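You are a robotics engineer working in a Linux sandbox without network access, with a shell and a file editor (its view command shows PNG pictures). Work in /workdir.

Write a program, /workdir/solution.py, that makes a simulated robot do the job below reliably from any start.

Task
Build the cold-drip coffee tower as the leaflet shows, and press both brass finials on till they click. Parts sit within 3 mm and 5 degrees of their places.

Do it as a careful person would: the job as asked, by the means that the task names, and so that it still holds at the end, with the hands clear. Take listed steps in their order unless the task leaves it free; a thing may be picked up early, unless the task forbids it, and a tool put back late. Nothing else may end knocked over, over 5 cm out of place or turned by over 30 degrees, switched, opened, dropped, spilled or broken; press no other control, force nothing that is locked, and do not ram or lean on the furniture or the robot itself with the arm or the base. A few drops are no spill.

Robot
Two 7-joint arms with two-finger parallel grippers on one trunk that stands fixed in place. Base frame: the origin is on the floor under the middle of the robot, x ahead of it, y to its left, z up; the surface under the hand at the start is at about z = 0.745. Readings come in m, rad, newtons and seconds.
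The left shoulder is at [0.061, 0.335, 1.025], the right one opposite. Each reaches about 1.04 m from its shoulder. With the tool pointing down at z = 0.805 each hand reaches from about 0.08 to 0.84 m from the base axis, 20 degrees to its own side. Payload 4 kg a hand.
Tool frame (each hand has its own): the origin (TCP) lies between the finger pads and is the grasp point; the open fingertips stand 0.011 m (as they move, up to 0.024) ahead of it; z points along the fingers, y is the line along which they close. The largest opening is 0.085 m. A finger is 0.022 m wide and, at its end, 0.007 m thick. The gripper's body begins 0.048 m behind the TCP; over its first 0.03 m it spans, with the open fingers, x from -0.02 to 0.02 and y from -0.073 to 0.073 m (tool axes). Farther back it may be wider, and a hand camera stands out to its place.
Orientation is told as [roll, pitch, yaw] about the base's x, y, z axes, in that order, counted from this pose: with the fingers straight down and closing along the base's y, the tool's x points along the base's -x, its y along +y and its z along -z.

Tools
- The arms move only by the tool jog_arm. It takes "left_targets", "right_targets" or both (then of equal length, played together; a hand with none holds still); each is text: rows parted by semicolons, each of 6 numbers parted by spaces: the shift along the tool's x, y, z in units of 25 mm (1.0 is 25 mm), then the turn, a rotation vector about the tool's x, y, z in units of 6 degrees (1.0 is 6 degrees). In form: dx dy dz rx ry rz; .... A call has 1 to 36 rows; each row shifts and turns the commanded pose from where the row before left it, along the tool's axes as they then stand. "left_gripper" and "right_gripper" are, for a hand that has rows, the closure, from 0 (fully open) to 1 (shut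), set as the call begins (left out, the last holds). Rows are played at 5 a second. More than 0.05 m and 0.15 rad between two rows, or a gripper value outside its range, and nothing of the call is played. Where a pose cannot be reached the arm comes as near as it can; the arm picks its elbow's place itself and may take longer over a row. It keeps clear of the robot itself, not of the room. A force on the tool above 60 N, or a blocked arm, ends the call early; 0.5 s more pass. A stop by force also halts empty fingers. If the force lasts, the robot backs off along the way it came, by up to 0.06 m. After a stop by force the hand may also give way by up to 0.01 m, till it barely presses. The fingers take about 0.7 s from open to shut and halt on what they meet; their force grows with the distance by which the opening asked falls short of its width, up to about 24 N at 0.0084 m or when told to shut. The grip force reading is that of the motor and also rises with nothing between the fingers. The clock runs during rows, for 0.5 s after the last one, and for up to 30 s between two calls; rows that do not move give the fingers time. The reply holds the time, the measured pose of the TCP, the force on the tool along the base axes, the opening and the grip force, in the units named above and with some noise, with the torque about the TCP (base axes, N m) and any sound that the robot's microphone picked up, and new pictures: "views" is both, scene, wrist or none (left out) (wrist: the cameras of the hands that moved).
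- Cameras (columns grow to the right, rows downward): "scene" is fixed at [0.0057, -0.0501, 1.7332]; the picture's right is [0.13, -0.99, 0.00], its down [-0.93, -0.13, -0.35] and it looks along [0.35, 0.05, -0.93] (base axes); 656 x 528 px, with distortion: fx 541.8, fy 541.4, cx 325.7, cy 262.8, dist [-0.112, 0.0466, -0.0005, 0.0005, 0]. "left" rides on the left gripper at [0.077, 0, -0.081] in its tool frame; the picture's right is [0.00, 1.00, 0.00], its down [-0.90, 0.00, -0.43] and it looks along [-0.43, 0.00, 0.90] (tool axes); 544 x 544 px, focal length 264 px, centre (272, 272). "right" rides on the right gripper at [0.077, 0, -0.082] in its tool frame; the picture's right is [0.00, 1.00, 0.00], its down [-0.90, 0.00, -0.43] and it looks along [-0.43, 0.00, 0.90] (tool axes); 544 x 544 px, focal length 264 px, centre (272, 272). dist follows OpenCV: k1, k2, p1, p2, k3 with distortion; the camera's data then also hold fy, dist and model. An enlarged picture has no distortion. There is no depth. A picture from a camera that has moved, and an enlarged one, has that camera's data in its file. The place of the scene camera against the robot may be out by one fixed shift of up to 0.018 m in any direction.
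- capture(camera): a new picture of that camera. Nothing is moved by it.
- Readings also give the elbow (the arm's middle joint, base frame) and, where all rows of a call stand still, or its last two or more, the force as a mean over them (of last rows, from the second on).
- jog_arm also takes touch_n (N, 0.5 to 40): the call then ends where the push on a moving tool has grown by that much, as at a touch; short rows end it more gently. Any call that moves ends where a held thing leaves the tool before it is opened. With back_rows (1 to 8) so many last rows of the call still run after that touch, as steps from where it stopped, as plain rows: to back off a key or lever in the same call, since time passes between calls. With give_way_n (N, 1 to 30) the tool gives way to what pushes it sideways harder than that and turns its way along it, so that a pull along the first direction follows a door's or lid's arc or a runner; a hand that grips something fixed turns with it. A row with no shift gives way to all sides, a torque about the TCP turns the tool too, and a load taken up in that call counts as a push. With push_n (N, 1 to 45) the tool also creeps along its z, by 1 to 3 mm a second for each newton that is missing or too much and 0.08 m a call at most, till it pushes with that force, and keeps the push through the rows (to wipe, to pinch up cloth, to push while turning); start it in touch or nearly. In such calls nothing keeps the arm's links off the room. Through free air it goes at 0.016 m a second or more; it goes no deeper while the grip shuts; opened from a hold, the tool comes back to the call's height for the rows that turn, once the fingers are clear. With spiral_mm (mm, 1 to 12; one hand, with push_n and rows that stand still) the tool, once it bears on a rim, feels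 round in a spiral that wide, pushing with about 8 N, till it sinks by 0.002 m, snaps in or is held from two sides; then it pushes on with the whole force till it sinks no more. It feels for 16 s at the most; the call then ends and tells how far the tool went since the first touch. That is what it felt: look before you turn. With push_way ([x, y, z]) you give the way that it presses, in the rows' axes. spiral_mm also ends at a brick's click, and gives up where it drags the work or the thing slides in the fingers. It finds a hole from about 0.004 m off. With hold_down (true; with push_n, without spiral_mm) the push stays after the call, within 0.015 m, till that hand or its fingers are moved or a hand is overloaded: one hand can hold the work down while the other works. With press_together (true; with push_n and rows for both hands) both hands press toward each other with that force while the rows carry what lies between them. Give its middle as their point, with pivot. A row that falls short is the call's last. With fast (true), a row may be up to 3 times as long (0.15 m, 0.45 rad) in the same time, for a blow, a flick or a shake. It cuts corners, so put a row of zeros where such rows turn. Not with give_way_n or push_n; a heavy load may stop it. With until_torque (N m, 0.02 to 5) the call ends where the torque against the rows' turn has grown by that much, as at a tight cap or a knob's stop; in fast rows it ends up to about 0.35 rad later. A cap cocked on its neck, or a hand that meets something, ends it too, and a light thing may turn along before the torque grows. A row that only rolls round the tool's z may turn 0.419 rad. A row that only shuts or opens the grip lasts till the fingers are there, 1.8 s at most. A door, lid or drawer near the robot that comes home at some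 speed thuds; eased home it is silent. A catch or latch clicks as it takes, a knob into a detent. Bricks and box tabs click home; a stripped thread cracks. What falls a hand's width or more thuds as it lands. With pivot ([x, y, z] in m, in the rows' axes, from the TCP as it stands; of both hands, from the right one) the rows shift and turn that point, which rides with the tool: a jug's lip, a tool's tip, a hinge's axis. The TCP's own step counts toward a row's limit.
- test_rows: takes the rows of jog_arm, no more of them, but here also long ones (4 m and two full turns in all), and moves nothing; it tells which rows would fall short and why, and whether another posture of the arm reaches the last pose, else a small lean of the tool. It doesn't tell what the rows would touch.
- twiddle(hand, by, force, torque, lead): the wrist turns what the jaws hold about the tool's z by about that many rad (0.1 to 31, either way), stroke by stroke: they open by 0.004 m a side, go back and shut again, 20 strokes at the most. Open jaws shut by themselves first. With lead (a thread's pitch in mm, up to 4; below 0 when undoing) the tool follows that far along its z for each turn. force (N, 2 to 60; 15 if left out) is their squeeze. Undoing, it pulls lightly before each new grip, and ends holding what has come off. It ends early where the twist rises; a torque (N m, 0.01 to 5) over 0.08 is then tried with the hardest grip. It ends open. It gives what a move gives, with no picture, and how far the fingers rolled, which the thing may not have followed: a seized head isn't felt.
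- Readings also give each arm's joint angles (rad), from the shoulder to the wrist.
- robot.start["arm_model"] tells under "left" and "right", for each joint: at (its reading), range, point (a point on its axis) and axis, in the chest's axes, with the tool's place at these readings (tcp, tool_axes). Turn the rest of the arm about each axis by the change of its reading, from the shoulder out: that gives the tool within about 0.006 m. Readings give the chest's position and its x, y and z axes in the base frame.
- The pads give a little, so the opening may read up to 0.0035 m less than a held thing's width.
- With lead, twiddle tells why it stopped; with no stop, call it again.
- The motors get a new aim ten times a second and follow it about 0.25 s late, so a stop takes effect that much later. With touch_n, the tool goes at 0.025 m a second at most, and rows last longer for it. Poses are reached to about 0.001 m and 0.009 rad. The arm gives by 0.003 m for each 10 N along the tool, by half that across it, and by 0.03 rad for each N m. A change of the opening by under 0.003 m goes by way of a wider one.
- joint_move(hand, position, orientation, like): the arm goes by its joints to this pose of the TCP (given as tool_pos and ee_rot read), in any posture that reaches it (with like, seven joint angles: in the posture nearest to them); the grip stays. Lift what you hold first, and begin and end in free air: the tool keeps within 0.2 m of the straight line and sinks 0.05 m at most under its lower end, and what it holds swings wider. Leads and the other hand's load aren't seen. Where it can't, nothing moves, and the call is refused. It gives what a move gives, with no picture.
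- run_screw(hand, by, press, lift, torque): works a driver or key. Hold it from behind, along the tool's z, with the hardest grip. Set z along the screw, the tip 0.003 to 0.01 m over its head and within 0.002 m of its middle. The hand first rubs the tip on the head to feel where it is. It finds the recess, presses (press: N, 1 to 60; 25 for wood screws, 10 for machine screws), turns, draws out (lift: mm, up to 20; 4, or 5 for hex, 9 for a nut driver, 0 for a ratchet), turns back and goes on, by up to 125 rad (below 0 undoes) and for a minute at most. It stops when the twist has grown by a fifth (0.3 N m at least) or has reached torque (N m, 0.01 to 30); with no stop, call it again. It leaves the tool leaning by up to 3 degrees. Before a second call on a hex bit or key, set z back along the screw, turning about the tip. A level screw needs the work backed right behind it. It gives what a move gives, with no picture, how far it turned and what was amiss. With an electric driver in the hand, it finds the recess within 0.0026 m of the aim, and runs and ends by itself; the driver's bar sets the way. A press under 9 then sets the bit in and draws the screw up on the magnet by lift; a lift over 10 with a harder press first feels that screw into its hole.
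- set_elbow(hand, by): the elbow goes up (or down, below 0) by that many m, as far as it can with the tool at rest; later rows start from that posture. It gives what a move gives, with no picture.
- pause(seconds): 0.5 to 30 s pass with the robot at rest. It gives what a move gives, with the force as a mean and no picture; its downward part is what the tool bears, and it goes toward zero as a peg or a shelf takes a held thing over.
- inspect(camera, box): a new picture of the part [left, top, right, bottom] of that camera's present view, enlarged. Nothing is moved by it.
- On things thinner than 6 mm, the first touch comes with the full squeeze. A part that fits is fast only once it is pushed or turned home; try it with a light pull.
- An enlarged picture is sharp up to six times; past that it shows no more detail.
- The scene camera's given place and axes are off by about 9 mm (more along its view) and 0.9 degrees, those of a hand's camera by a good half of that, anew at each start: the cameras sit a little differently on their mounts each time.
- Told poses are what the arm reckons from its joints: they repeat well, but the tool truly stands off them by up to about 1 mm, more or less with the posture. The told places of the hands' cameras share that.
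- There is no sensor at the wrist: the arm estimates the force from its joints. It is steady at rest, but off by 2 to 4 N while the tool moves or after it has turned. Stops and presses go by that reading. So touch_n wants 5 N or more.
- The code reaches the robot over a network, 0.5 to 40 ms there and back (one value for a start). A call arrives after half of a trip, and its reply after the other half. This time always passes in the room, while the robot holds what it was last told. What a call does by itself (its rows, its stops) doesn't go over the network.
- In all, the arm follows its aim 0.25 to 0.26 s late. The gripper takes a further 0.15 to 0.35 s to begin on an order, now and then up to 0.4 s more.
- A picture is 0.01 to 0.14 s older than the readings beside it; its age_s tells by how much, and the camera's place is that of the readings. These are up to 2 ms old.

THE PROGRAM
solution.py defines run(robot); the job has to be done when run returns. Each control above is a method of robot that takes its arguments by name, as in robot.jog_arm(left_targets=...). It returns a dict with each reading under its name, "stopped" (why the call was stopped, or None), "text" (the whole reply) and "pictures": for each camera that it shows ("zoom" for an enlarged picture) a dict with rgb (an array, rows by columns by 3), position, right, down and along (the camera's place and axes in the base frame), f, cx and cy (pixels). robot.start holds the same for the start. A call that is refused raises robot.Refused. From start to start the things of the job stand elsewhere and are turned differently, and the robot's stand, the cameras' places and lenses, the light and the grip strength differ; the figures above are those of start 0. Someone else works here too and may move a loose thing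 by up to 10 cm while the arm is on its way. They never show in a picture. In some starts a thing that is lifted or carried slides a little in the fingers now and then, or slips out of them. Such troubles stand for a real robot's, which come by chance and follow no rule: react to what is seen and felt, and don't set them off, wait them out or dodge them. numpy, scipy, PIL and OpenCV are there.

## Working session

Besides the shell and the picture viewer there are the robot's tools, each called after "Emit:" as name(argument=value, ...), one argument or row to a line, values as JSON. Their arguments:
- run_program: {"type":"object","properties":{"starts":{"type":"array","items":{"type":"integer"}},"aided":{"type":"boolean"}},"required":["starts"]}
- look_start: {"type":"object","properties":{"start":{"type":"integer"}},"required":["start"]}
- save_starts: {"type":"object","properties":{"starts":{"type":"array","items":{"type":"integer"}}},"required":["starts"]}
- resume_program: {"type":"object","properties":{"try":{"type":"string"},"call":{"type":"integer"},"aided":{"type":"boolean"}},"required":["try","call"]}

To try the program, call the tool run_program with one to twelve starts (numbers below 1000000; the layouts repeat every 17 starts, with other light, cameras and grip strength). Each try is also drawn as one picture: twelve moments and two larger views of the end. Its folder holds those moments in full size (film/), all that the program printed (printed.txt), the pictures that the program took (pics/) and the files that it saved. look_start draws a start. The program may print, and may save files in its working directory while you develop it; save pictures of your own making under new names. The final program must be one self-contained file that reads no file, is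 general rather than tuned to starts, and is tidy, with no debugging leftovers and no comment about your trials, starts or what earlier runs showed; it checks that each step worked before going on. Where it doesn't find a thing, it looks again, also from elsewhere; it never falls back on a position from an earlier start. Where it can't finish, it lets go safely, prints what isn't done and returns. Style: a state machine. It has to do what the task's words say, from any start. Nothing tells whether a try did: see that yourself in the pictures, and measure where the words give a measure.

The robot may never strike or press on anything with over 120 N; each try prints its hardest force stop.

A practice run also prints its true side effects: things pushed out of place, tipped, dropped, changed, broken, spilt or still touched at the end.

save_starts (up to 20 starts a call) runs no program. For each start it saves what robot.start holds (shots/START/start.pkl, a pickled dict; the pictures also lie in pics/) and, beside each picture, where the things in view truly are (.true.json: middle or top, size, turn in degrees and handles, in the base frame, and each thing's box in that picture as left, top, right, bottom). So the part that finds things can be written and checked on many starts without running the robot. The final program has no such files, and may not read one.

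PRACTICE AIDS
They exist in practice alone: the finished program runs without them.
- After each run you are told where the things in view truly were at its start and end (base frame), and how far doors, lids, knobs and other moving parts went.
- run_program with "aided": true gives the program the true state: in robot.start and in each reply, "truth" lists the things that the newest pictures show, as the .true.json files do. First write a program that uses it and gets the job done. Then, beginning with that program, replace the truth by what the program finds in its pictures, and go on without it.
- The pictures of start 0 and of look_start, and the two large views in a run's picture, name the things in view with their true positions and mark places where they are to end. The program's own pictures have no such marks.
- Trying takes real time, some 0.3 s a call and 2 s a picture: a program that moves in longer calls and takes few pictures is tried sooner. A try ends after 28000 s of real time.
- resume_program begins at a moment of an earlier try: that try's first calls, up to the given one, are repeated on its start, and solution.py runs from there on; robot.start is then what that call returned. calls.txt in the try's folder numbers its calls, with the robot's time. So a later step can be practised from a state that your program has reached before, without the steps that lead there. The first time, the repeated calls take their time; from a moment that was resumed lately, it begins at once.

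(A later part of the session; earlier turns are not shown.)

```bash
cd /workdir && cat src/a_geometry.py src/b_parts.py
```

```text
"""Builds the cold-drip coffee tower of the leaflet with two arms and their hand cameras.

Poses are 4 x 4 matrices in the base frame; lengths are metres, angles radians.
"""
import copy
import functools
import itertools
from dataclasses import dataclass

import cv2
import numpy as np
from scipy.spatial.transform import Rotation


# ---------------------------------------------------------------- geometry

UP = np.array([0.0, 0.0, 1.0])
TOOL_DOWN = np.diag([-1.0, 1.0, -1.0])
DEG = np.pi / 180


class Setback(Exception):
    """A step did not work out; the state machine decides what comes next."""


def unit(v):
    v = np.asarray(v, float)
    return v / np.maximum(np.linalg.norm(v, axis=-1, keepdims=True), 1e-12)


def turn(vector):
    return cv2.Rodrigues(np.asarray(vector, float))[0]


def turn_of(axes):
    return Rotation.from_matrix(axes).as_rotvec()


def frame(origin=(0, 0, 0), axes=None):
    pose = np.eye(4)
    pose[:3, 3] = origin
    if axes is not None:
        pose[:3, :3] = axes
    return pose


def inverse(pose):
    return frame(-pose[:3, :3].T @ pose[:3, 3], pose[:3, :3].T)


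def place(pose, points):
    return np.asarray(points, float) @ pose[:3, :3].T + pose[:3, 3]


def shifted(pose, by):
    return frame(pose[:3, 3] + by, pose[:3, :3])


def axes_along(axis):
    """Axes whose z is the given direction and whose y is level."""
    z = unit(axis)
    y = np.cross(UP, z)
    y = unit(y) if np.linalg.norm(y) > 1e-6 else np.array([0.0, 1.0, 0.0])
    return np.column_stack([np.cross(y, z), y, z])


def tool_axes(heading, lean, camera_above=True):
    """Tool axes with a level closing line; the fingers lean from the vertical toward the heading."""
    z = np.array([np.sin(lean) * np.cos(heading), np.sin(lean) * np.sin(heading), -np.cos(lean)])
    y = np.array([-np.sin(heading), np.cos(heading), 0.0]) * (-1 if camera_above else 1)
    return np.column_stack([np.cross(y, z), y, z])


def angle_between(a, b):
    return float(np.arccos(np.clip(unit(a) @ unit(b), -1, 1)))


def swung(axes, axis):
    """The axes, turned by the least that lays their z along the given direction."""
    about = np.cross(axes[:, 2], axis)
    about = unit(about) if np.linalg.norm(about) > 1e-9 else axes[:, 1]
    return turn(about * angle_between(axes[:, 2], axis)) @ axes


def gap(a, b):
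    """Distance and angle between two poses."""
    return (float(np.linalg.norm(a[:3, 3] - b[:3, 3])),
            float(np.linalg.norm(turn_of(a[:3, :3].T @ b[:3, :3]))))


def between(a, b, shares):
    """Poses at these shares of the straight way from a to b."""
    shares = np.asarray(shares, float)[:, None]
    poses = np.tile(np.eye(4), (len(shares), 1, 1))
    poses[:, :3, :3] = a[:3, :3] @ Rotation.from_rotvec(shares * turn_of(a[:3, :3].T @ b[:3, :3])).as_matrix()
    poses[:, :3, 3] = a[:3, 3] + shares * (b[:3, 3] - a[:3, 3])
    return poses


def subdivide(start, waypoints, step, swing):
    """The way through the waypoints in pieces no longer than step and swing."""
    pieces = []
    for goal in waypoints:
        distance, angle = gap(start, goal)
        count = max(1, int(np.ceil(max(distance / step, angle / swing))))
        pieces.append(between(start, goal, np.arange(1, count + 1) / count))
        start = goal
    return np.concatenate(pieces)


@dataclass
class Solid:
    """A box (three half sizes) or a cylinder along z (radius, half length) about its pose."""
    pose: np.ndarray
    half: tuple

    def moved(self, pose):
        return Solid(pose @ self.pose, self.half)

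    def distance(self, points):
        local = np.abs((points - self.pose[:3, 3]) @ self.pose[:3, :3])
        if len(self.half) == 2:
            local = np.stack([np.hypot(local[..., 0], local[..., 1]), local[..., 2]], -1)
        local -= self.half
        return np.linalg.norm(np.maximum(local, 0), axis=-1) + np.minimum(local.max(-1), 0)


def box(x, y, z):
    """The box that spans these three ranges."""
    spans = np.array([x, y, z], float)
    return Solid(frame(spans.mean(1)), tuple(np.abs(np.diff(spans)[:, 0]) / 2))


def drum(radius, low, high, x=0.0, y=0.0):
    return Solid(frame((x, y, (low + high) / 2)), (radius, (high - low) / 2))


def rod_between(a, b, radius):
    return Solid(frame((a + b) / 2, axes_along(b - a)), (radius, np.linalg.norm(b - a) / 2 + radius))


def cube(centre, half):
    return centre + half * np.array(list(itertools.product((-1, 1), repeat=3)))


def clearance(solids, centres, radii, enough=0.05):
    """The least gap, up to enough, between the solids and each row of spheres in centres (rows, spheres, 3)."""
    middle = centres.mean(1)
    extent = (np.linalg.norm(centres - middle[:, None], axis=-1) + radii).max(1)
    least = np.full(len(centres), float(enough))
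    for solid in solids:
        near = np.flatnonzero(solid.distance(middle) - extent < least)
        if len(near):
            least[near] = np.minimum(least[near], (solid.distance(centres[near]) - radii).min(1))
    return least


def carried(poses, spheres):
    """Centres of the spheres (rows of x, y, z, radius) as they ride on each of the poses."""
    return np.einsum('nij,pj->npi', poses[:, :3, :3], spheres[:, :3]) + poses[:, None, :3, 3]


# ---------------------------------------------------------------- parts

@dataclass
class Lathe:
    """A turned body; its profile runs as (radius, height) in mm from the underside round to the top."""
    profile: list
    colour: str
    at: tuple = (0.0, 0.0)

    def __post_init__(self):
        self.profile = np.array(self.profile, float) / 1000

    def drums(self, pick):
        """Stacked cylinders round (pick = max) or within (pick = min) the body."""
        return [drum(pick(r0, r1), z0, z1, *self.at)
                for (r0, z0), (r1, z1) in zip(self.profile, self.profile[1:]) if z1 > z0]


@dataclass
class Slab:
    """A box, by its three ranges in mm."""
    spans: list
    colour: str

    def __post_init__(self):
        self.spans = np.array(self.spans, float) / 1000


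class Kind:
    """The shape of a part: its origin lies in the middle of its underside, z points up."""

    def __init__(self, name, bodies, holes=()):
        self.name, self.holes = name, holes
        self.lathes = [b for b in bodies if isinstance(b, Lathe)]
        self.slabs = [b for b in bodies if isinstance(b, Slab)]
        boxes = [box(*slab.spans) for slab in self.slabs]
        self.solids = boxes + [d for lathe in self.lathes for d in lathe.drums(max)]
        self.opaque = boxes + [d for lathe in self.lathes if lathe.colour != 'glass' and lathe.profile[0, 0] == 0
                               for d in lathe.drums(min)]
        self.round = not self.slabs
        self.skin = self.surface_points()
        self.height = self.skin[:, 2].max()
        self.radius = np.hypot(*self.skin[:, :2].T).max()
        self.middle = UP * self.height / 2
        self.extent = np.linalg.norm(self.skin - self.middle, axis=1).max()

    def surface_points(self):
        points = []
        for slab in self.slabs:
            points += itertools.product(*[np.linspace(a, b, 2 + int((b - a) / 0.016)) for a, b in slab.spans])
        for lathe in self.lathes:
            for (r0, z0), (r1, z1) in zip(lathe.profile, lathe.profile[1:]):
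                for share in np.linspace(0, 1, 2 + int((z1 - z0) / 0.02)) if z1 > z0 else ():
                    r, z = r0 + share * (r1 - r0), z0 + share * (z1 - z0)
                    points += [(lathe.at[0] + r * np.cos(a), lathe.at[1] + r * np.sin(a), z)
                               for a in np.linspace(0, 2 * np.pi, 16 if r > 0.015 else 8, endpoint=False)]
        return np.unique(np.round(points, 5), axis=0)


def pin(low, high, at=(0.0, 0.0)):
    return Lathe([(0, low), (5, low), (5, high - 1.5), (3.5, high), (0, high)], 'brass', at)


def pillar(name, length, colour):
    return Kind(name, [Lathe([(0, 0), (12, 0), (12, length), (0, length)], colour), pin(length, length + 26)])


def tube(inner, outer, low, high, colour, at=(0.0, 0.0)):
    return Lathe([(inner, low), (outer, low), (outer, high), (inner, high), (inner, low)], colour, at)


PIN_SPAN = 0.075
FOOT = Kind('slate foot', [Slab([(-60, 60), (-105, 105), (0, 20)], 'black'), tube(31.2, 35.3, 20, 25, 'brass'),
                           pin(20, 36, (0, PIN_SPAN)), pin(20, 36, (0, -PIN_SPAN))])
BOARD = Kind('parts board', [
    Slab([(-150, 150), (-350, 350), (0, 12)], 'beige'),
    Slab([(-112, -88), (-315, -265), (105, 110)], 'beige'),
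    Slab([(-112, -88), (-315, -309), (12, 105)], 'beige'), Slab([(-112, -88), (-271, -265), (12, 105)], 'beige'),
    tube(15.4, 21, 12, 39, 'beige', (0.0, 0.29)), tube(15.4, 21, 12, 39, 'beige', (0.10, -0.30)),
    *[Slab([(-118, -82), (y - 4, y + 4), (12, 24)], 'beige') for y in (-170, -80, 80, 170)],
    *[Lathe([(0, 12), (4, 12), (4, 25), (0, 25)], 'beige', at)
      for at in [(0.02, -0.16), (0.02, -0.22), (0.105, -0.16), (0.105, -0.22), (0.105, 0.16), (0.105, 0.22)]]])
LEAFLET = Kind('leaflet', [Slab([(-148.5, 160), (-210, 210), (0, 2)], 'grey'), Slab([(-133, -66), (-196, -85), (0, 3)], 'black'),
                           Lathe([(0, 2), (15, 2), (15, 4), (0, 4)], 'teal', (-0.099, -0.14))])
LEAFLET_SLOPE = 63 * DEG
CARAFE = Kind('carafe', [
    Lathe([(0, 0), (28.5, 0), (30, 2), (30, 66), (27.5, 76), (21, 88), (24.3, 101)], 'glass'),
    Lathe([(30.3, 38.3), (30.3, 58)], 'teal')])
DARK_PILLAR = pillar('long dark pillar', 125, 'walnut')
PALE_PILLAR = pillar('short pale pillar', 100, 'maple')
SHELF = Kind('tower shelf', [Slab([(-28, 28), (-97, 97), (0, 10)], 'walnut')],
             holes=[(0, y, z, r) for z in (0, 0.010) for y, r in ((0, 0.0154), (PIN_SPAN, 0.0057), (-PIN_SPAN, 0.0057))])
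BREWER = Kind('short brew cylinder', [
    Lathe([(0, 0), (2.5, 0), (3.8, 1.5), (3.8, 12)], 'glass'),
    Lathe([(0, 12), (13, 12), (14.5, 13.5), (14.5, 24), (26, 24), (26, 32), (0, 32)], 'black'),
    tube(23, 25.9, 32, 74, 'glass')])
SPREADER = Kind('drip spreader', [
    Lathe([(0, 0), (22, 0), (22, 6), (26, 6), (26, 9), (7, 9), (7, 22), (4.2, 26), (0, 26)], 'grey')])
FINIAL = Kind('brass finial', [Lathe([(0, 0), (11, 0), (11, 20), (6, 25), (0, 25)], 'brass')],
              holes=[(0, 0, 0, 0.0067), (0, 0, 0, 0.0052)])
TANK = Kind('tall water tank', [
    Lathe([(0, 0), (2.5, 0), (3.8, 1.5), (3.8, 12)], 'brass'),
    Lathe([(0, 12), (13, 12), (14.5, 13.5), (14.5, 24), (30, 24), (30, 32), (0, 32)], 'black'),
    tube(27, 29.9, 32, 119, 'glass')])
LID = Kind('tank lid', [Lathe([(0, 0), (26, 0), (26, 7), (30, 7), (30, 19), (0, 19)], 'teal')],
           holes=[(0, 0, 0, 0.004), (0, 0, 0.019, 0.0055)])
VALVE = Kind('drip valve rod', [
    Lathe([(0, 0), (3, 0), (3, 96)], 'brass'),
    Lathe([(0, 96), (9, 96), (9, 112), (7.2, 114), (0, 114)], 'black')])

# The tilts, in degrees, at which each part can rest on a level surface.
RESTS = {CARAFE: (0, 90, 180), DARK_PILLAR: (0, 90), PALE_PILLAR: (0, 90), SHELF: (0,), BREWER: (0, 47, 90, 180),
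         SPREADER: (0, 141, 180), FINIAL: (0, 90, 180), TANK: (0, 90, 180), LID: (0, 90, 180), VALVE: (86.5,)}
STEADY_RESTS = {CARAFE: (0, 90), DARK_PILLAR: (0, 90), PALE_PILLAR: (0, 90), SHELF: (0,), BREWER: (90, 180),
                SPREADER: (0,), FINIAL: (0, 90), TANK: (90, 180), LID: (0, 90), VALVE: (86.5,)}
# Where the board's pegs, supports and stand hold parts, in the board's frame.
STOCK = ([(DARK_PILLAR, (0.105, y, 0.012)) for y in (0.16, 0.22)] + [(PALE_PILLAR, (0.105, y, 0.012)) for y in (-0.16, -0.22)] +
         [(SHELF, (-0.1, y, 0.024)) for y in (0.125, -0.125)] + [(VALVE, (-0.1, -0.29, 0.014))])


@dataclass(eq=False)
class Step:
    """A step of the leaflet: the part, its place across and over the foot, and how deep it goes in there (mm)."""
    kind: Kind
    across: float
    height: float
    depth: float


STEPS = [Step(CARAFE, 0, 20, 5), Step(DARK_PILLAR, 75, 20, 16), Step(DARK_PILLAR, -75, 20, 16), Step(SHELF, 0, 145, 26),
         Step(BREWER, 0, 131, 24), Step(SPREADER, 0, 199, 6), Step(PALE_PILLAR, 75, 155, 16), Step(PALE_PILLAR, -75, 155, 16),
         Step(SHELF, 0, 255, 26), Step(FINIAL, 75, 265, 16), Step(FINIAL, -75, 265, 16), Step(TANK, 0, 241, 24),
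         Step(LID, 0, 353, 7), Step(VALVE, 0, 276, 96)]


@dataclass(eq=False)
class Thing:
    """A part and where it is believed to be."""
    kind: Kind
    pose: np.ndarray
    built: bool = False

    def solids(self):
        return [solid.moved(self.pose) for solid in self.kind.solids]

    def opaque(self):
        return [solid.moved(self.pose) for solid in self.kind.opaque]

    def middle(self):
        return place(self.pose, self.kind.middle)
```

```bash
cd /workdir && cat src/c_arm.py src/i_hand.py
```

```text
# ---------------------------------------------------------------- arms

WIDEST = 0.085
HOME_JOINTS = np.array([0.0, -0.15, 0.0, 1.75, 0.0, 1.10, 0.0])
ROW_SHIFT, ROW_TURN, MOST_ROWS = 0.025, 6 * DEG, 36


def fingertip(opening):
    """How far the fingertips stand ahead of the TCP; the fingers swing on a parallelogram."""
    return np.sqrt(0.057 ** 2 - (opening / 2 - 0.005) ** 2) - 0.0325


def hand_spheres(opening, margin=0.0):
    """The hand's outline in the tool frame; all but the fingers' ends are grown by the margin."""
    half, tip = opening / 2, fingertip(opening)
    ends, body = [], []
    for side in (-1, 1):
        for x, y, back in itertools.product((-0.011, 0, 0.011), (0, 0.012), np.linspace(0, 0.036, 6)):
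            ends.append((x, side * (half + y), tip - back, 0.0))
        knuckle = np.array([side * (half + 0.018), tip - 0.05])
        crank = np.array([side * (0.055 + 0.11 * opening), -0.075 - 0.24 * opening])
        for share in np.linspace(0, 1, 4):
            body.append((0, *(knuckle + share * (crank - knuckle)), 0.014))
            y, z = (1 - share) * np.array([side * (half + 0.009), tip - 0.046]) + share * np.array([side * 0.013, -0.088])
            body += [(x, y, z, 0.008) for x in (-0.012, 0.012)]
        body += [(0, side * 0.022, z, 0.023) for z in (-0.072, -0.094)]
        body.append((0.06, side * 0.028, -0.165, 0.025))
    body += [(0, 0, -0.07, 0.022), (0.082, 0, -0.107, 0.025), (0.055, 0, -0.125, 0.013), (0.06, 0, -0.165, 0.025),
             (-0.044, 0, -0.098, 0.022), (-0.044, 0, -0.118, 0.022)]
    body += [(0.028 * np.cos(a), 0.028 * np.sin(a), -0.117, 0.013) for a in np.arange(8) * np.pi / 4]
    body += [(0, 0, z, 0.043) for z in np.linspace(-0.14, -0.27, 6)]
    return np.vstack([ends, np.array(body) + [0, 0, 0, margin]])


def hand_boxes(opening):
    """Boxes in the tool frame that cover what the hand's own camera sees of the hand."""
    half, tip = opening / 2, fingertip(opening)
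    boxes = [box((-0.02, 0.02), (-0.044, 0.044), (-0.085, -0.048))]
    for side in (-1, 1):
        boxes += [box((-0.011, 0.011), (side * half, side * (half + 0.014)), (tip - 0.04, tip)),
                  box((-0.02, 0.02), (side * min(half, 0.013), side * (half + 0.035)), (-0.085, tip - 0.05)),
                  box((-0.02, 0.02), (side * half, side * (half + 0.028)), (tip - 0.06, tip - 0.037))]
    return boxes


def finger_pads(opening):
    """What the hand's camera sees clearly of each pad: its pale flank and the far edge of its inner face."""
    half, tip = 500 * opening, 1000 * fingertip(opening)
    faces = [((10.99, 11), (1.6, 6.75), (-39, -4.9)), ((-11, -10.99), (0.14, 0.15), (-39, -7))]
    return Kind('finger pads', [Slab([x, np.sort(side * (half + np.array(y))), tip + np.array(z)], 'grey')
                                for x, y, z in faces for side in (-1, 1)])


class Chain:
    """The kinematics of one arm, for many postures at once."""
    LINK_RADII = np.array([0.06, 0.06, 0.06, 0.078, 0.055, 0.052, 0.052, 0.068])
    END_MARGINS = np.array([0.3, 0.15, 0.3, 0.05, 0.3, 0.05, 0.15])

    def __init__(self, model, chest):
        self.rest = np.array(model['at'])
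        self.low, self.high = np.array(model['range']).T
        self.points = place(chest, model['point'])
        self.axes = unit(model['axis']) @ chest[:3, :3].T
        self.tool = chest @ frame(model['tcp'], turn(turn_of(np.array(model['tool_axes']).T)))
        self.cross = np.array([np.cross(np.eye(3), axis) for axis in self.axes])

    def forward(self, joints):
        """Tool poses, and a point on and the direction of each joint's axis."""
        count = len(joints)
        moved = np.tile(np.eye(4), (count, 1, 1))
        points, axes = np.empty((count, 7, 3)), np.empty((count, 7, 3))
        for i, angle in enumerate((joints - self.rest).T[:, :, None, None]):
            points[:, i] = moved[:, :3, :3] @ self.points[i] + moved[:, :3, 3]
            axes[:, i] = moved[:, :3, :3] @ self.axes[i]
            spin = np.eye(3) + np.sin(angle) * self.cross[i] + (1 - np.cos(angle)) * (self.cross[i] @ self.cross[i])
            moved[:, :3, :3] = moved[:, :3, :3] @ spin
            moved[:, :3, 3] = points[:, i] - moved[:, :3, :3] @ self.points[i]
        return moved @ self.tool, points, axes

    def follow(self, joints, ways):
        """Postures along the ways (steps, rows, 4, 4) with the least joint motion, as the arm picks them.

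        Also gives each posture's reserve: how far it stays from the joints' ends, from singular postures
        and from full stretch.
        """
        postures, reserves = [], []
        for goal in ways:
            for _ in range(3):
                tool, points, axes = self.forward(joints)
                error = np.hstack([goal[:, :3, 3] - tool[:, :3, 3],
                                   np.cross(tool[:, :3, :3], goal[:, :3, :3], axis=1).sum(2) / 2])
                rates = np.concatenate([np.cross(axes, tool[:, None, :3, 3] - points), axes], 2)
                step = rates @ np.linalg.solve(rates.transpose(0, 2, 1) @ rates + 1e-5 * np.eye(6), error[..., None])
                joints = joints + np.clip(step[..., 0], -0.3, 0.3)
            to_ends = np.minimum(joints - self.low, self.high - joints) - self.END_MARGINS
            sines, cosines = np.sin(joints.T), np.cos(joints.T)
            to_locks = np.hypot([sines[5], sines[1], sines[1]], [cosines[4], cosines[2], sines[5]]) - 0.2
            reserve = np.min([to_ends.min(1), to_locks.min(0), joints[:, 3] - 0.3], 0)
            postures.append(joints)
            reserves.append(np.where(np.linalg.norm(error, axis=1) < 0.004, reserve, -1.0))
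        return np.array(postures), np.array(reserves)

    def links(self, joints):
        """Centres of the spheres that cover upper arm, elbow, forearm and wrist."""
        points = self.forward(joints)[1]
        shoulder, elbow, wrist = points[:, 1], points[:, 3], points[:, 5]
        return np.stack([shoulder + s * (elbow - shoulder) for s in (0.4, 0.6, 0.8, 1)] +
                        [elbow + s * (wrist - elbow) for s in (0.25, 0.5, 0.75, 1)], 1)


class Arm:
    """One arm with its gripper: keeps the commanded pose and turns ways into rows."""

    def __init__(self, robot, name):
        self.robot, self.name = robot, name
        start = robot.start
        self.chain = Chain(start['arm_model'][name], frame(start['chest position'], np.array(start['chest axes']).T))
        self.home = self.chain.forward(HOME_JOINTS[None])[0][0]
        self.shoulder = self.chain.points[1]
        self.side, self.clicks = np.sign(self.shoulder[1]), 0
        self.read(start)
        self.aim = self.pose

    def read(self, reply):
        def reading(key):
            return np.array(reply[f'{self.name}_{key}'], float)
        self.pose = frame(reading('tool_pos'), Rotation.from_euler('xyz', reading('ee_rot')).as_matrix() @ TOOL_DOWN)
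        self.joints, self.force, self.opening = reading('joint angles'), reading('ft_force'), float(reading('opening'))
        self.stopped, self.text = reply['stopped'], reply['text']
        self.clicks += any('heard' in line and ('snap' in line or 'click' in line) for line in self.text.split('\n'))

    def rows(self, poses):
        rows, last = [], self.aim
        for pose in poses:
            step = inverse(last) @ pose
            rows.append(' '.join(f'{v:.5f}' for v in (*step[:3, 3] / ROW_SHIFT, *turn_of(step[:3, :3]) / ROW_TURN)))
            last = pose
        return {f'{self.name}_targets': '; '.join(rows)}

    def play(self, poses, **options):
        """Plays the poses as rows; False if the robot ended a call early."""
        for first in range(0, len(poses), MOST_ROWS):
            part = poses[first:first + MOST_ROWS]
            self.read(self.robot.jog_arm(**self.rows(part), **options))
            distance, angle = gap(part[-1], self.pose)
            self.aim = self.pose if self.stopped or distance > 0.0015 or angle > 0.012 else part[-1]
            if self.stopped:
                return False
        return True

    def move(self, waypoints, step=0.035, swing=0.12, rest=2, **options):
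        poses = list(subdivide(self.aim, waypoints, step, swing))
        return self.play(poses + poses[-1:] * rest, **options)

    def grip(self, opening, rest=4):
        closure = float(np.clip(1 - opening / WIDEST, 0, 1))
        return self.play([self.aim] * rest, **{f'{self.name}_gripper': closure})

    def reaches(self, waypoints):
        """Whether the robot itself finds the way playable."""
        try:
            reply = self.robot.test_rows(**self.rows(subdivide(self.aim, waypoints, 1.0, 1.0)))
        except self.robot.Refused:
            return False
        return 'fall short' not in reply['text']

    def unwind(self):
        """Goes by the joints to the home pose in the home posture."""
        orientation = Rotation.from_matrix(self.home[:3, :3] @ TOOL_DOWN).as_euler('xyz')
        self.read(self.robot.joint_move(hand=self.name, position=self.home[:3, 3].tolist(),
                                        orientation=orientation.tolist(), like=HOME_JOINTS.tolist()))
        self.aim = self.home if gap(self.home, self.pose)[0] < 0.0015 else self.pose

    def solids(self, joints=None):
        """This arm as an obstacle for the other one, as it stands or in the given posture."""
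        (tool,), (points,), _ = self.chain.forward((self.joints if joints is None else joints)[None])
        camera, tip = place(tool, [(0.05, 0, -0.13), (0, 0, -0.05)])
        return [rod_between(points[1], points[3], 0.045), rod_between(points[3], points[5], 0.07),
                rod_between(points[5], tip, 0.075), rod_between(camera, tip, 0.06)]


# ---------------------------------------------------------------- a hand and its camera

SIGHT = unit([-0.17, 0, 0.985])


class Hand(Pilot):
    """An arm that also looks: at the table, at the tower and at the part that it holds."""

    def __init__(self, arm, other):
        super().__init__(arm, other)
        self.lens = Lens()
        self.whole = View(arm.robot.start['pictures'][arm.name], self.lens, arm.pose, arm.opening)
        self.mount = inverse(arm.pose) @ self.whole.told

    def shoot(self, points=None):
        """A view of the part of the picture that holds the points, or of all of it."""
        size = min(self.whole.free.shape)
        corners = np.array([[0, 0], [size, size]])
        if points is not None:
            corners = self.whole.pixels(place(inverse(self.arm.pose @ self.mount @ self.lens.seat), points)).clip(0, size)
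        half = int(np.clip(np.ptp(corners, axis=0).max() / 2, size / 12, size / 2))
        column, row = ((corners.min(0) + corners.max(0)) / 2).clip(half, size - half).astype(int).tolist()
        reply = self.arm.robot.inspect(camera=self.arm.name, box=[column - half, row - half, column + half, row + half])
        return View(reply['pictures']['zoom'], self.lens, self.arm.pose, self.arm.opening)

    def study_fingers(self):
        """Finds from the finger pads where the camera really sits on its mount."""
        self.arm.grip(0.05)
        self.lens.seat = np.eye(4)
        view = self.shoot(place(self.arm.pose, cube(0, np.array([0.02, 0.05, 0.035])))).unmasked()
        pads, shifts = finger_pads(self.arm.opening), np.arange(-0.014, 0.015, 0.004)

        def attempt(start, reaches):
            return fit(pads, [view], lambda values, _: inverse(view.told @ nudge(values)) @ view.tool,
                       [0.006] * 3 + [0.004] * 3, reaches, (), start)
        starts = itertools.product(shifts, shifts, (-0.007, 0.007), *[(0,)] * 3)
        values, _ = max((attempt(start, (0.002, 0.001, 0.0005)) for start in starts), key=lambda result: result[1])
        values, support = attempt(values, (0.0005, 0.0003, 0.0002))
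        self.lens.seat = nudge(values)
        self.arm.grip(WIDEST)
        if support < 0.6:
            raise Setback(f'the {self.arm.name} camera does not show the fingers clearly')

    def viewpoint(self, target, heading, lean, distance):
        axes = tool_axes(heading * DEG, lean * DEG)
        return frame(target - axes @ (self.mount[:3, 3] + distance * SIGHT), axes)

    def face(self, target, heading, lean, distance, subject=None):
        """Goes to where the camera sees the target from about this side (degrees); False if there is no such place.

        The hand stays over all loose parts, and prefers places from which nothing hides the subject.
        """
        wishes = sorted((abs(aside) / 60 + abs(slant - lean) / 15 + farther / 0.06, heading + aside, slant, distance + farther)
                        for aside, slant, farther in itertools.product(range(-165, 181, 15), range(0, 81, 10), (0, 0.04, 0.09, 0.15)))
        costs = np.array([wish[0] for wish in wishes[:250]])
        poses = np.array([self.viewpoint(target, *wish[1:]) for wish in wishes[:250]])
        spheres, solids = self.spheres(), self.obstacles()
        centres = carried(poses, spheres)
        clear = ((centres[..., 2] - spheres[:, 3]).min(1) > self.world.ceiling() + 0.01) & (clearance(solids, centres, spheres[:, 3]) > 0.02)
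        slack = self.slack_from_home(poses[clear][:, None], solids)
        order = np.argsort(costs[clear] + 2 * (1 - slack) + 99 * (slack < 0.1))[:min(30, (slack >= 0.1).sum())]
        poses, costs = poses[clear][order], (costs[clear] + 2 * (1 - slack))[order]
        if subject is not None:
            blockers, skin = self.world.opaque([subject]), place(subject.pose, subject.kind.skin[::3]) + UP * 0.001
            costs += [5 * blocked(blockers, skin, place(pose, self.mount[:3, 3])).mean() for pose in poses]
        return any(self.travel(pose) for pose in poses[np.argsort(costs)[:4]])

    def holds(self, kind):
        return -0.005 < self.arm.opening - WAISTS[kind].width / 1000 < 0.003

    def find_load(self, view, leeway):
        """The pose of the load in the view; it may have slid down in the fingers, and by about the leeway aside."""
        load, tool, tries = self.load, view.tool, []
        closing = unit(tool[:3, 1] * (1, 1, 0))
        level = frame(tool[:3, 3], np.column_stack([np.cross(closing, UP), closing, UP]))
        blockers = self.world.opaque([load]) + [solid.moved(tool) for solid in hand_boxes(self.arm.opening)]
        for drop in (0, 0.005, 0.01, 0.016):
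            def pose(values):
                return level @ nudge(values) @ inverse(level) @ shifted(tool @ self.hold, -UP * drop)
            values, support = fit(load.kind, [view.unmasked()], lambda values, _: inverse(view.pose) @ pose(values),
                                  (leeway, 0.0005, 0.003, 0.005, 0.015, 0.005),
                                  (0.6 * leeway + 0.001, 0.0015, 0.001, 0.0005, 0.0003), blockers)
            tries.append((support - 2 * drop, pose(values)))
        pose = max(tries, key=lambda pair: pair[0])[1]
        slide = offset(load.kind, pose, tool @ self.hold)[0][2]
        if slide < -0.002:
            self.hold = inverse(tool) @ shifted(tool @ self.hold, UP * slide)
        return pose

    def gauge(self, berth, bearers, leeway):
        """Measures in one picture how the load stands to the bearers of its berth.

        Gives the tool's pose at which the load would lie in the berth.
        """
        load, world, tool = self.load, self.world, self.arm.pose
        skin = np.vstack([place(pose, load.kind.skin) for pose in (tool @ self.hold, berth.pose)])
        view = self.shoot(np.vstack([cube(point, 0.012) for point in skin[::5]] + [cube(berth.pose[:3, 3], 0.05)]))
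        load.pose = self.find_load(view, leeway)
        anchor(view, [world.foot, world.board] + world.parts(built=True), load.opaque())
        if bearers:
            anchor(view, bearers, world.opaque(bearers), (0.0012, 0.0008, 0.0005, 0.0003), (0.0006, 0.0006, 0.0004, 1e-4, 1e-4, 1e-4))
        seated = inverse(view.drift) @ aligned(load.kind, berth.pose, view.drift @ load.pose)
        return seated @ inverse(load.pose) @ tool
```

```bash
cd /workdir && cat src/h_grasps.py src/f_world.py
```

```text
# ---------------------------------------------------------------- grasps

@dataclass
class Waist:
    """Where a kind is gripped (mm): its width there, the stretch that is so wide, and the best height and lean."""
    width: float
    low: float
    high: float
    best: float
    lean: float


WAISTS = {CARAFE: Waist(60, 20, 66, 48, 55), DARK_PILLAR: Waist(24, 30, 125, 85, 55), PALE_PILLAR: Waist(24, 25, 100, 65, 55),
          SHELF: Waist(56, 0, 10, 5, 15), BREWER: Waist(52, 34, 74, 52, 45), SPREADER: Waist(14, 9, 22, 16, 30),
          FINIAL: Waist(22, 0, 20, 11, 30), TANK: Waist(60, 36, 119, 70, 60), LID: Waist(60, 7, 19, 13, 30),
          VALVE: Waist(18, 96, 112, 104, 45)}
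GAPE, STANDOFF, HOVER, FINGER_MARGIN = 0.012, 0.06, 0.025, 0.0012


@dataclass(eq=False)
class Grasp:
    """The tool's pose in the part's frame; grasps of one attitude (lean, camera above) differ by a shift alone."""
    tool: np.ndarray
    attitude: tuple = ()
    cost: float = 0.0


@functools.cache
def grasps_of(kind):
    """Lists of the kind's grasps, one for each attitude; lists and grasps run from the best on."""
    waist = WAISTS[kind]
    width, span = waist.width / 1000, waist.high - waist.low
    tip, body = fingertip(width), hand_spheres(width, 0.003)
    body = body[body[:, 3] > 0]
    line = np.arange(waist.low + 0.25, waist.high, 0.5)
    heights = np.arange(waist.low - 4, waist.high + 5, 2) if span < 25 else np.linspace(waist.low + 12, waist.high - 12, 5)
    families = []
    for lean, above in itertools.product(np.arange(0, 181, 7.5).tolist(), (True, False)):
        axes, family = tool_axes(np.pi / 2, lean * DEG, above), []
        for depth, height in itertools.product((0.002, 0.006, 0.011, 0.017), heights):
            tool = frame(UP * height / 1000 + (depth - tip) * axes[:, 2], axes)
            across, _, ahead = place(inverse(tool), np.outer(line / 1000, UP)).T
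            touched = line[(np.abs(across) < 0.0095) & (ahead < tip - 0.0015) & (ahead > tip - 0.035)]
            if len(touched) >= 10 and clearance(kind.solids, carried(tool[None], body), body[:, 3])[0] > 0:
                cost = (abs(lean - waist.lean) / 30 + (0 if above else 1.5) + abs(touched.mean() - waist.best) / 25 +
                        4 * max(0, 1 - len(touched) / 2 / min(span, 22)) + (0.017 - depth) * (120 if span >= 25 else 40))
                family.append(Grasp(tool, (lean, above), cost))
        families.append(sorted(family, key=lambda grasp: grasp.cost))
    return sorted(filter(None, families), key=lambda family: family[0].cost)


def gape(kind):
    return WAISTS[kind].width / 1000 + GAPE


def standoff(tool):
    return shifted(tool, -STANDOFF * tool[:3, 2])


@dataclass(eq=False)
class Berth:
    """A pose of a part, and how far it has to rise from there to come free."""
    pose: np.ndarray
    depth: float


class Site:
    """A berth at which one hand takes or leaves a part: finds how the hand can stand there for a grasp."""

    def __init__(self, pilot, thing, berth):
        self.pilot, self.thing, self.berth = pilot, thing, berth
        pose, self.lift = berth.pose, berth.depth + HOVER
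        turns = np.arange(0, 360, 15 if thing.kind.round else 180) * DEG
        if abs(pose[2, 2]) < 0.8 and thing.kind.round:
            turns = np.arctan2(pose[2, 1], pose[2, 0]) + np.array([-100, -90, -80, 80, 90, 100]) * DEG
        self.turned = np.array([pose @ frame(axes=turn(UP * angle)) for angle in turns])
        middle = place(pose, UP * thing.kind.height / 2)
        self.all = pilot.world.solids([thing]) + TRUNK + pilot.other.solids(HOME_JOINTS)
        self.solids = [solid for solid in self.all if solid.distance(middle) < 0.4]
        self.own = [solid.moved(pose) for solid in thing.kind.solids]
        self.opened = hand_spheres(gape(thing.kind), BODY_MARGIN)
        self.shut = hand_spheres(gape(thing.kind) - GAPE, BODY_MARGIN)
        self.eases, self.stands = {}, {}

    def ease(self, grasp):
        """The turns of the part about its axis at which the arm has slack with this attitude, and their costs."""
        if grasp.attitude not in self.eases:
            tools = self.turned @ grasp.tool
            sound = (np.abs(tools[:, 2, 1]) < 0.4) & (tools[:, 2, 2] < 0.3)
            stations = [[shifted(tool, UP * self.lift), tool, standoff(tool)] for tool in tools[sound]]
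            slack = self.pilot.slack_from_home(stations, self.all)
            across = -self.pilot.arm.side * (tools[sound, 1, 3] - 0.12 * tools[sound, 1, 2])
            costs = 3 * (1 - slack) ** 2 + 3 * np.abs(tools[sound, 2, 1]) + 15 * np.maximum(across - 0.08, 0)
            self.eases[grasp.attitude] = self.turned[sound][slack > 0.03], costs[slack > 0.03]
        return self.eases[grasp.attitude]

    def finger_room(self, family):
        """For each grasp of a family: the most room that the fingertips have at any turn."""
        tools = (self.ease(family[0])[0] @ np.array([grasp.tool for grasp in family])[:, None]).reshape(-1, 4, 4)
        tips = self.shut[self.shut[:, 2] == self.shut[:, 2].max()]
        return clearance(self.solids, carried(tools, tips), tips[:, 3], 0.015).reshape(len(family), -1).max(1)

    def options(self, grasp):
        """Costs and tool poses of the clear ways to stand with this grasp, the best first."""
        if grasp not in self.stands:
            self.stands[grasp] = self.find_options(grasp)
        return self.stands[grasp]

    def find_options(self, grasp):
        turned, costs = self.ease(grasp)
        tools, room = turned @ grasp.tool, np.full(len(costs), 0.015)
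        checks = [(self.shut, self.solids, 0, 0)]
        checks += [(self.opened, self.solids + self.own, back, 0) for back in (0, 0.015, 0.035, STANDOFF)]
        checks += [(self.shut, self.solids, 0, up) for up in np.arange(0.02, self.lift + 0.01, 0.02)]
        for spheres, solids, back, up in checks:
            poses = tools.copy()
            poses[:, :3, 3] += UP * up - back * poses[:, :3, 2]
            room = np.minimum(room, clearance(solids, carried(poses, spheres), spheres[:, 3], 0.015))
            clear = room > FINGER_MARGIN
            tools, room, costs = tools[clear], room[clear], costs[clear]
            if not clear.any():
                return []
        body = self.opened[self.opened[:, 3] > 0]
        costs = costs + 0.003 / room + 0.02 / np.maximum(clearance(self.solids, carried(tools, body), body[:, 3], 0.04), 0.004)
        return [(costs[i], tools[i]) for i in np.argsort(costs)]


@dataclass
class Transfer:
    """How one hand takes a part and where it leaves it, with the tool's poses at both berths."""
    cost: float
    hand: Pilot
    thing: Thing
    grasp: Grasp
    source: Berth
    goal: Berth
    take: np.ndarray
    leave: np.ndarray


def best_transfer(source, goal, limit=np.inf, barred=()):
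    """The cheapest grasp that suits both sites and costs less than the limit, or None."""
    best = None
    for family in grasps_of(source.thing.kind):
        least = family[0].cost + 1.4
        for site in (source, goal):
            least += site.ease(family[0])[1].min(initial=np.inf) if least < limit else 0
        if least >= limit or (source.pilot, source.thing, family[0].attitude) in barred:
            continue
        rooms = np.array([source.finger_room(family), goal.finger_room(family)])
        merit = np.array([grasp.cost for grasp in family]) + (0.003 / np.maximum(rooms, 1e-6)).sum(0)
        hopeful = (family[i] for i in np.argsort(merit)
                   if rooms[:, i].min() > FINGER_MARGIN and least - family[0].cost + family[i].cost < limit)
        for grasp in itertools.islice((grasp for grasp in hopeful if goal.options(grasp) and source.options(grasp)), 4):
            (taking, take), (leaving, leave) = source.options(grasp)[0], goal.options(grasp)[0]
            if grasp.cost + taking + leaving < limit:
                limit = grasp.cost + taking + leaving
                best = Transfer(limit, source.pilot, source.thing, grasp, source.berth, goal.berth, take, leave)
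    return best


def cheapest_transfer(pairs, limit=np.inf, barred=()):
    best = None
    for source, goal in pairs:
        best = best_transfer(source, goal, best.cost if best else limit, barred) or best
    return best


def free_spots(world, thing, side, count):
    """Level places on one side of the table with much room round them, where the thing can be put down."""
    points = place(world.board.pose, grid((-0.1, 0.22), sorted((side * 0.2, side * 0.54)), 0.02))
    points[:, 2] = ground(world, points)
    rim = ring((0, 0), thing.kind.extent + 0.015, 0, 0.02)[0]
    points = points[np.all([ground(world, points + offset) == points[:, 2] for offset in rim], 0)]
    others = [solid for solid in world.solids([thing]) if solid.distance(world.board.pose[:3, 3]) > 0.001]
    room = clearance(others, points[:, None] + UP * np.array([[0.03], [0.1]]), np.zeros(2), 0.2)
    worth, spots = room - 0.2 * np.linalg.norm(points[:, :2] - (0.45, side * 0.42), axis=1), []
    for index in np.argsort(-worth):
        if len(spots) < count and room[index] > thing.kind.extent + 0.015 and all(np.linalg.norm(points[index] - spot) > 0.1 for spot in spots):
            spots.append(points[index])
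    return spots


def detour(hands, thing, source, goal, barred):
    """A transfer that puts the thing down in such a way that it can be taken to its goal from there, or None."""
    world, kind = hands[0].world, thing.kind
    sources = [Site(hand, thing, source) for hand in hands]
    for hand in sorted(hands, key=lambda hand: np.linalg.norm(hand.arm.home[:3, 3] - thing.middle())):
        final, best, limit = Site(hand, thing, goal), None, np.inf
        for spot, tilt in itertools.product(free_spots(world, thing, hand.arm.side, 2), STEADY_RESTS[kind]):
            turns, height = rest_turns(kind, tilt)
            for axes in turns[::max(1, len(turns) // 8)]:
                berth = Berth(posed(kind, spot + UP * height, axes), 0.005)
                site = Site(hand, thing, berth)
                onward = best_transfer(site, final, limit - 2)
                first = onward and cheapest_transfer([(start, site if start.pilot is hand else Site(start.pilot, thing, berth))
                                                      for start in sources], limit - onward.cost, barred)
                if first:
                    best, limit = first, first.cost + onward.cost
        if best:
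            return best
    return None


# ---------------------------------------------------------------- the work place and ways through it

TRUNK = [box((-0.25, 0.19), (-0.47, 0.47), (0.5, 0.77)), drum(0.11, 0.7, 1.75, -0.09, 0.0),
         box((-0.25, 0.06), (-0.2, 0.2), (1.55, 1.9))]
ROOM = [box((-0.21, 0.62), (-0.67, 0.67), (-0.1, 0.0)), box((-1, 1), (-1.0, -0.64), (-1, 2)),
        box((0.58, 1.0), (-1, 1), (-1, 2))]
LINK_MARGIN, BODY_MARGIN, LOAD_MARGIN, WAY_MARGIN = 0.025, 0.005, 0.008, 0.012


class World:
    """What is known of the table: the board, the foot, and all things (these two and the leaflet among them)."""

    def __init__(self, board, foot, leaflet):
        self.board, self.foot, self.leaflet = self.things = [board, foot, leaflet]

    def solids(self, without=()):
        room = [solid.moved(self.board.pose) for solid in ROOM]
        return room + [solid for thing in self.things if thing not in without for solid in thing.solids()]

    def opaque(self, without=()):
        return [solid for thing in self.things if thing not in without for solid in thing.opaque()]

    def parts(self, built):
        return [thing for thing in self.things[3:] if thing.built == built]

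    def ceiling(self):
        """The height that no loose part reaches, wherever it may be."""
        return self.board.pose[2, 3] + 0.165


class Pilot:
    """Finds and drives clear ways for one arm, with or without a part in its hand."""

    def __init__(self, arm, other):
        self.arm, self.other, self.world = arm, other, None
        self.load, self.hold = None, None
        self.trail = []

    def obstacles(self, without=()):
        return self.world.solids((self.load, *without)) + self.other.solids() + TRUNK

    def spheres(self):
        spheres = hand_spheres(self.arm.opening, BODY_MARGIN)
        if self.load is None:
            return spheres
        skin = place(self.hold, self.load.kind.skin)
        return np.vstack([spheres, np.column_stack([skin, np.full(len(skin), LOAD_MARGIN)])])

    def slack(self, joints, ways, solids):
        """How freely the arm passes each pose of the ways (steps, rows): 1 is ample, under 0 is too tight."""
        chain = self.arm.chain
        postures, reserves = chain.follow(joints, ways)
        room = clearance(solids, chain.links(postures.reshape(-1, 7)), chain.LINK_RADII, 0.15).reshape(reserves.shape)
        column = drum(0.06, 0.7, self.arm.shoulder[2] + 0.05, *self.arm.shoulder[:2])
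        own = np.min([column.distance(ways[..., :3, 3] - back * ways[..., :3, 2]) for back in (0, 0.1, 0.2, 0.31)], 0)
        return np.min([reserves / 0.45, (room - LINK_MARGIN) / 0.1, (own - 0.1) / 0.1, np.ones_like(own)], 0)

    def slack_from_home(self, stations, solids):
        """For rows of poses that are passed in turn: the least slack when the arm comes from home."""
        stations = np.asarray(stations)
        if not len(stations):
            return np.zeros(0)
        lead = np.stack([between(self.arm.home, pose, np.arange(1, 11) / 10) for pose in stations[:, 0]], 1)
        joints = self.arm.chain.follow(np.tile(HOME_JOINTS, (len(stations), 1)), lead)[0][-1]
        return self.slack(joints, stations.transpose(1, 0, 2, 3), solids).min(0)

    def route_slack(self, routes, solids):
        """The least slack on each route from here on; a tight spot at the very start does not count."""
        ways = [subdivide(self.arm.aim, [self.arm.aim, *route], 0.035, 0.14) for route in routes]
        steps = np.arange(max(map(len, ways)))
        ways = np.stack([way[np.minimum(steps, len(way) - 1)] for way in ways], 1)
        slack = self.slack(np.tile(self.arm.joints, (len(routes), 1)), ways, solids)
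        allowance = np.maximum(0, 0.1 - slack[0]) * (steps < 8)[:, None]
        return (slack + allowance).min(0)

    def routes(self, goal):
        start, home = self.arm.aim, self.arm.home
        top = max(start[2, 3], goal[2, 3])

        def raised(pose, height):
            return shifted(pose, UP * max(0.0, height - pose[2, 3]))

        def backed(pose, height):
            return raised(shifted(pose, -0.07 * pose[:3, 2]), height)
        routes = [[goal]]
        for height, (leave, enter) in itertools.product(top + np.array([0, 0.06, 0.14, 0.25]),
                                                        itertools.product((raised, backed), repeat=2)):
            first, last = leave(start, height), enter(goal, height)
            routes += [[first, last, goal], [first, raised(home, height), last, goal]]
            if leave is enter:
                routes.append([first, frame((first[:3, 3] + last[:3, 3]) / 2, home[:3, :3]), last, goal])
        if goal is home and len(self.trail) < 20:
            routes.append(self.trail[::-1] + [home])
        return routes

    def find_route(self, goal, then=()):
        """The best clear route to the goal after which the poses in then are still in reach, or None."""
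        solids, spheres, start = self.obstacles(), self.spheres(), self.arm.aim

        def room(poses):
            return clearance(solids, carried(poses, spheres), spheres[:, 3], 0.04)

        def skimming(poses):
            """An empty hand keeps over the loose parts where it can, as one of them may have been moved."""
            lowest = (carried(poses, spheres)[..., 2] - spheres[:, 3]).min(1)
            under = np.maximum(self.world.ceiling() - lowest[1:], 0) * (self.load is None)
            return under @ np.linalg.norm(np.diff(poses[:, :2, 3], axis=0), axis=1)
        least = min(WAY_MARGIN, room(np.array([start, goal])).min() - 0.002)
        ways = sorted(((subdivide(start, route, 0.02, 0.1), route) for route in self.routes(goal)),
                      key=lambda pair: len(pair[0]))
        options = []
        for first in range(0, len(ways), 6):
            gaps = [(room(way), way, route) for way, route in ways[first:first + 6]]
            clear = [(len(way) + 150 * (0.04 - g).sum() + 5000 * skimming(way), route) for g, way, route in gaps if g.min() >= least]
            slacks = self.route_slack([[*route, *then] for _, route in clear], solids) if clear else []
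            options += [(cost + 60 * (1 - slack), route) for (cost, route), slack in zip(clear, slacks) if slack > 0]
            if options and min(cost for cost, _ in options) < len(ways[min(first + 6, len(ways) - 1)][0]) + 30:
                break
        options.sort(key=lambda option: option[0])
        return next((route for _, route in options[:5] if self.arm.reaches([*route, *then])), None)

    def drive(self, route, then=()):
        """Follows the route in short stretches; False as soon as the real posture makes the rest too tight."""
        way, solids = list(subdivide(self.arm.aim, route, 0.035, 0.12)), self.obstacles()
        self.trail += [self.arm.aim, *route[:-1]]
        while way:
            slack = self.route_slack([[*way, *then]], solids)[0]
            if slack < -0.1:
                return False
            count = 30 if slack > 0.8 else 6
            stretch, way = way[:count], way[count:]
            if not self.arm.play(stretch + ([] if way else stretch[-1:] * 2)):
                raise Setback(f'the {self.arm.name} arm was stopped on its way: {self.arm.stopped}')
        return True

    def travel(self, goal, then=(), by_home=True):
        """Goes to the goal, if need be by way of the home posture; False if there is no way."""
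        for _ in range(3):
            route = self.find_route(goal, then)
            if route is not None and self.drive(route, then):
                return True
            if route is None:
                if not by_home or self.at_home():
                    break
                self.go_home()
        return False

    def at_home(self):
        return np.abs(self.arm.joints - HOME_JOINTS).max() < 0.15

    def go_home(self):
        if not self.at_home() and not self.travel(self.arm.home, by_home=False):
            self.escape()
        if not self.at_home():
            self.arm.unwind()
        self.trail = []

    def unwinding_room(self, joints, solids, spheres):
        """The least room that hand and arm have on the way by the joints from this posture to the home posture."""
        chain = self.arm.chain
        postures = joints + np.linspace(0, 1, 16)[:, None] * (HOME_JOINTS - joints)
        tools = chain.forward(postures)[0]
        stray = np.linalg.norm(tools[:, :3, 3] - between(tools[0], tools[-1], np.linspace(0, 1, 16))[:, :3, 3], axis=1)
        return min(clearance(solids, carried(tools, spheres), spheres[:, 3], 0.12).min(),
                   clearance(solids, chain.links(postures), chain.LINK_RADII, 0.12).min() + 0.04,
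                   0.25 - stray.max(), tools[:, 2, 3].min() - tools[[0, -1], 2, 3].min() + 0.12)

    def escape(self):
        """Where no route leads home: gets into free air, from where the arm can go on by its joints."""
        solids, spheres, start, home = self.obstacles(), self.spheres(), self.arm.aim, self.arm.home
        routes = []
        for back, height, share, twist in itertools.product((0, 0.06, 0.14), (1.05, 1.2), (0, 0.5, 1), (0, 0.5)):
            aside = shifted(start, -back * start[:3, 2])
            high = shifted(aside, UP * max(0.04, height - aside[2, 3]))
            end = frame(high[:3, 3] + share * (home[:3, 3] - high[:3, 3]), between(start, home, [twist])[0, :3, :3])
            routes.append([aside, between(aside, high, [0.6])[0], end])
        rooms, worth = [], []
        for route, slack in zip(routes, self.route_slack(routes, solids)):
            way = subdivide(start, route, 0.02, 0.12)
            rooms.append(clearance(solids, carried(way, spheres), spheres[:, 3], 0.03)[2:].min())
            onward = self.unwinding_room(self.arm.chain.follow(self.arm.joints[None], way[:, None])[0][-1, 0], solids, spheres)
            worth.append(min(rooms[-1] / 0.02, 0.3 + 2 * slack, onward / 0.07, 1) + 0.1 * slack + onward)
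        best = np.argmax(worth)
        self.arm.move(routes[best], **({} if worth[best] > 0.7 else {'step': 0.01, 'touch_n': 12}))
```

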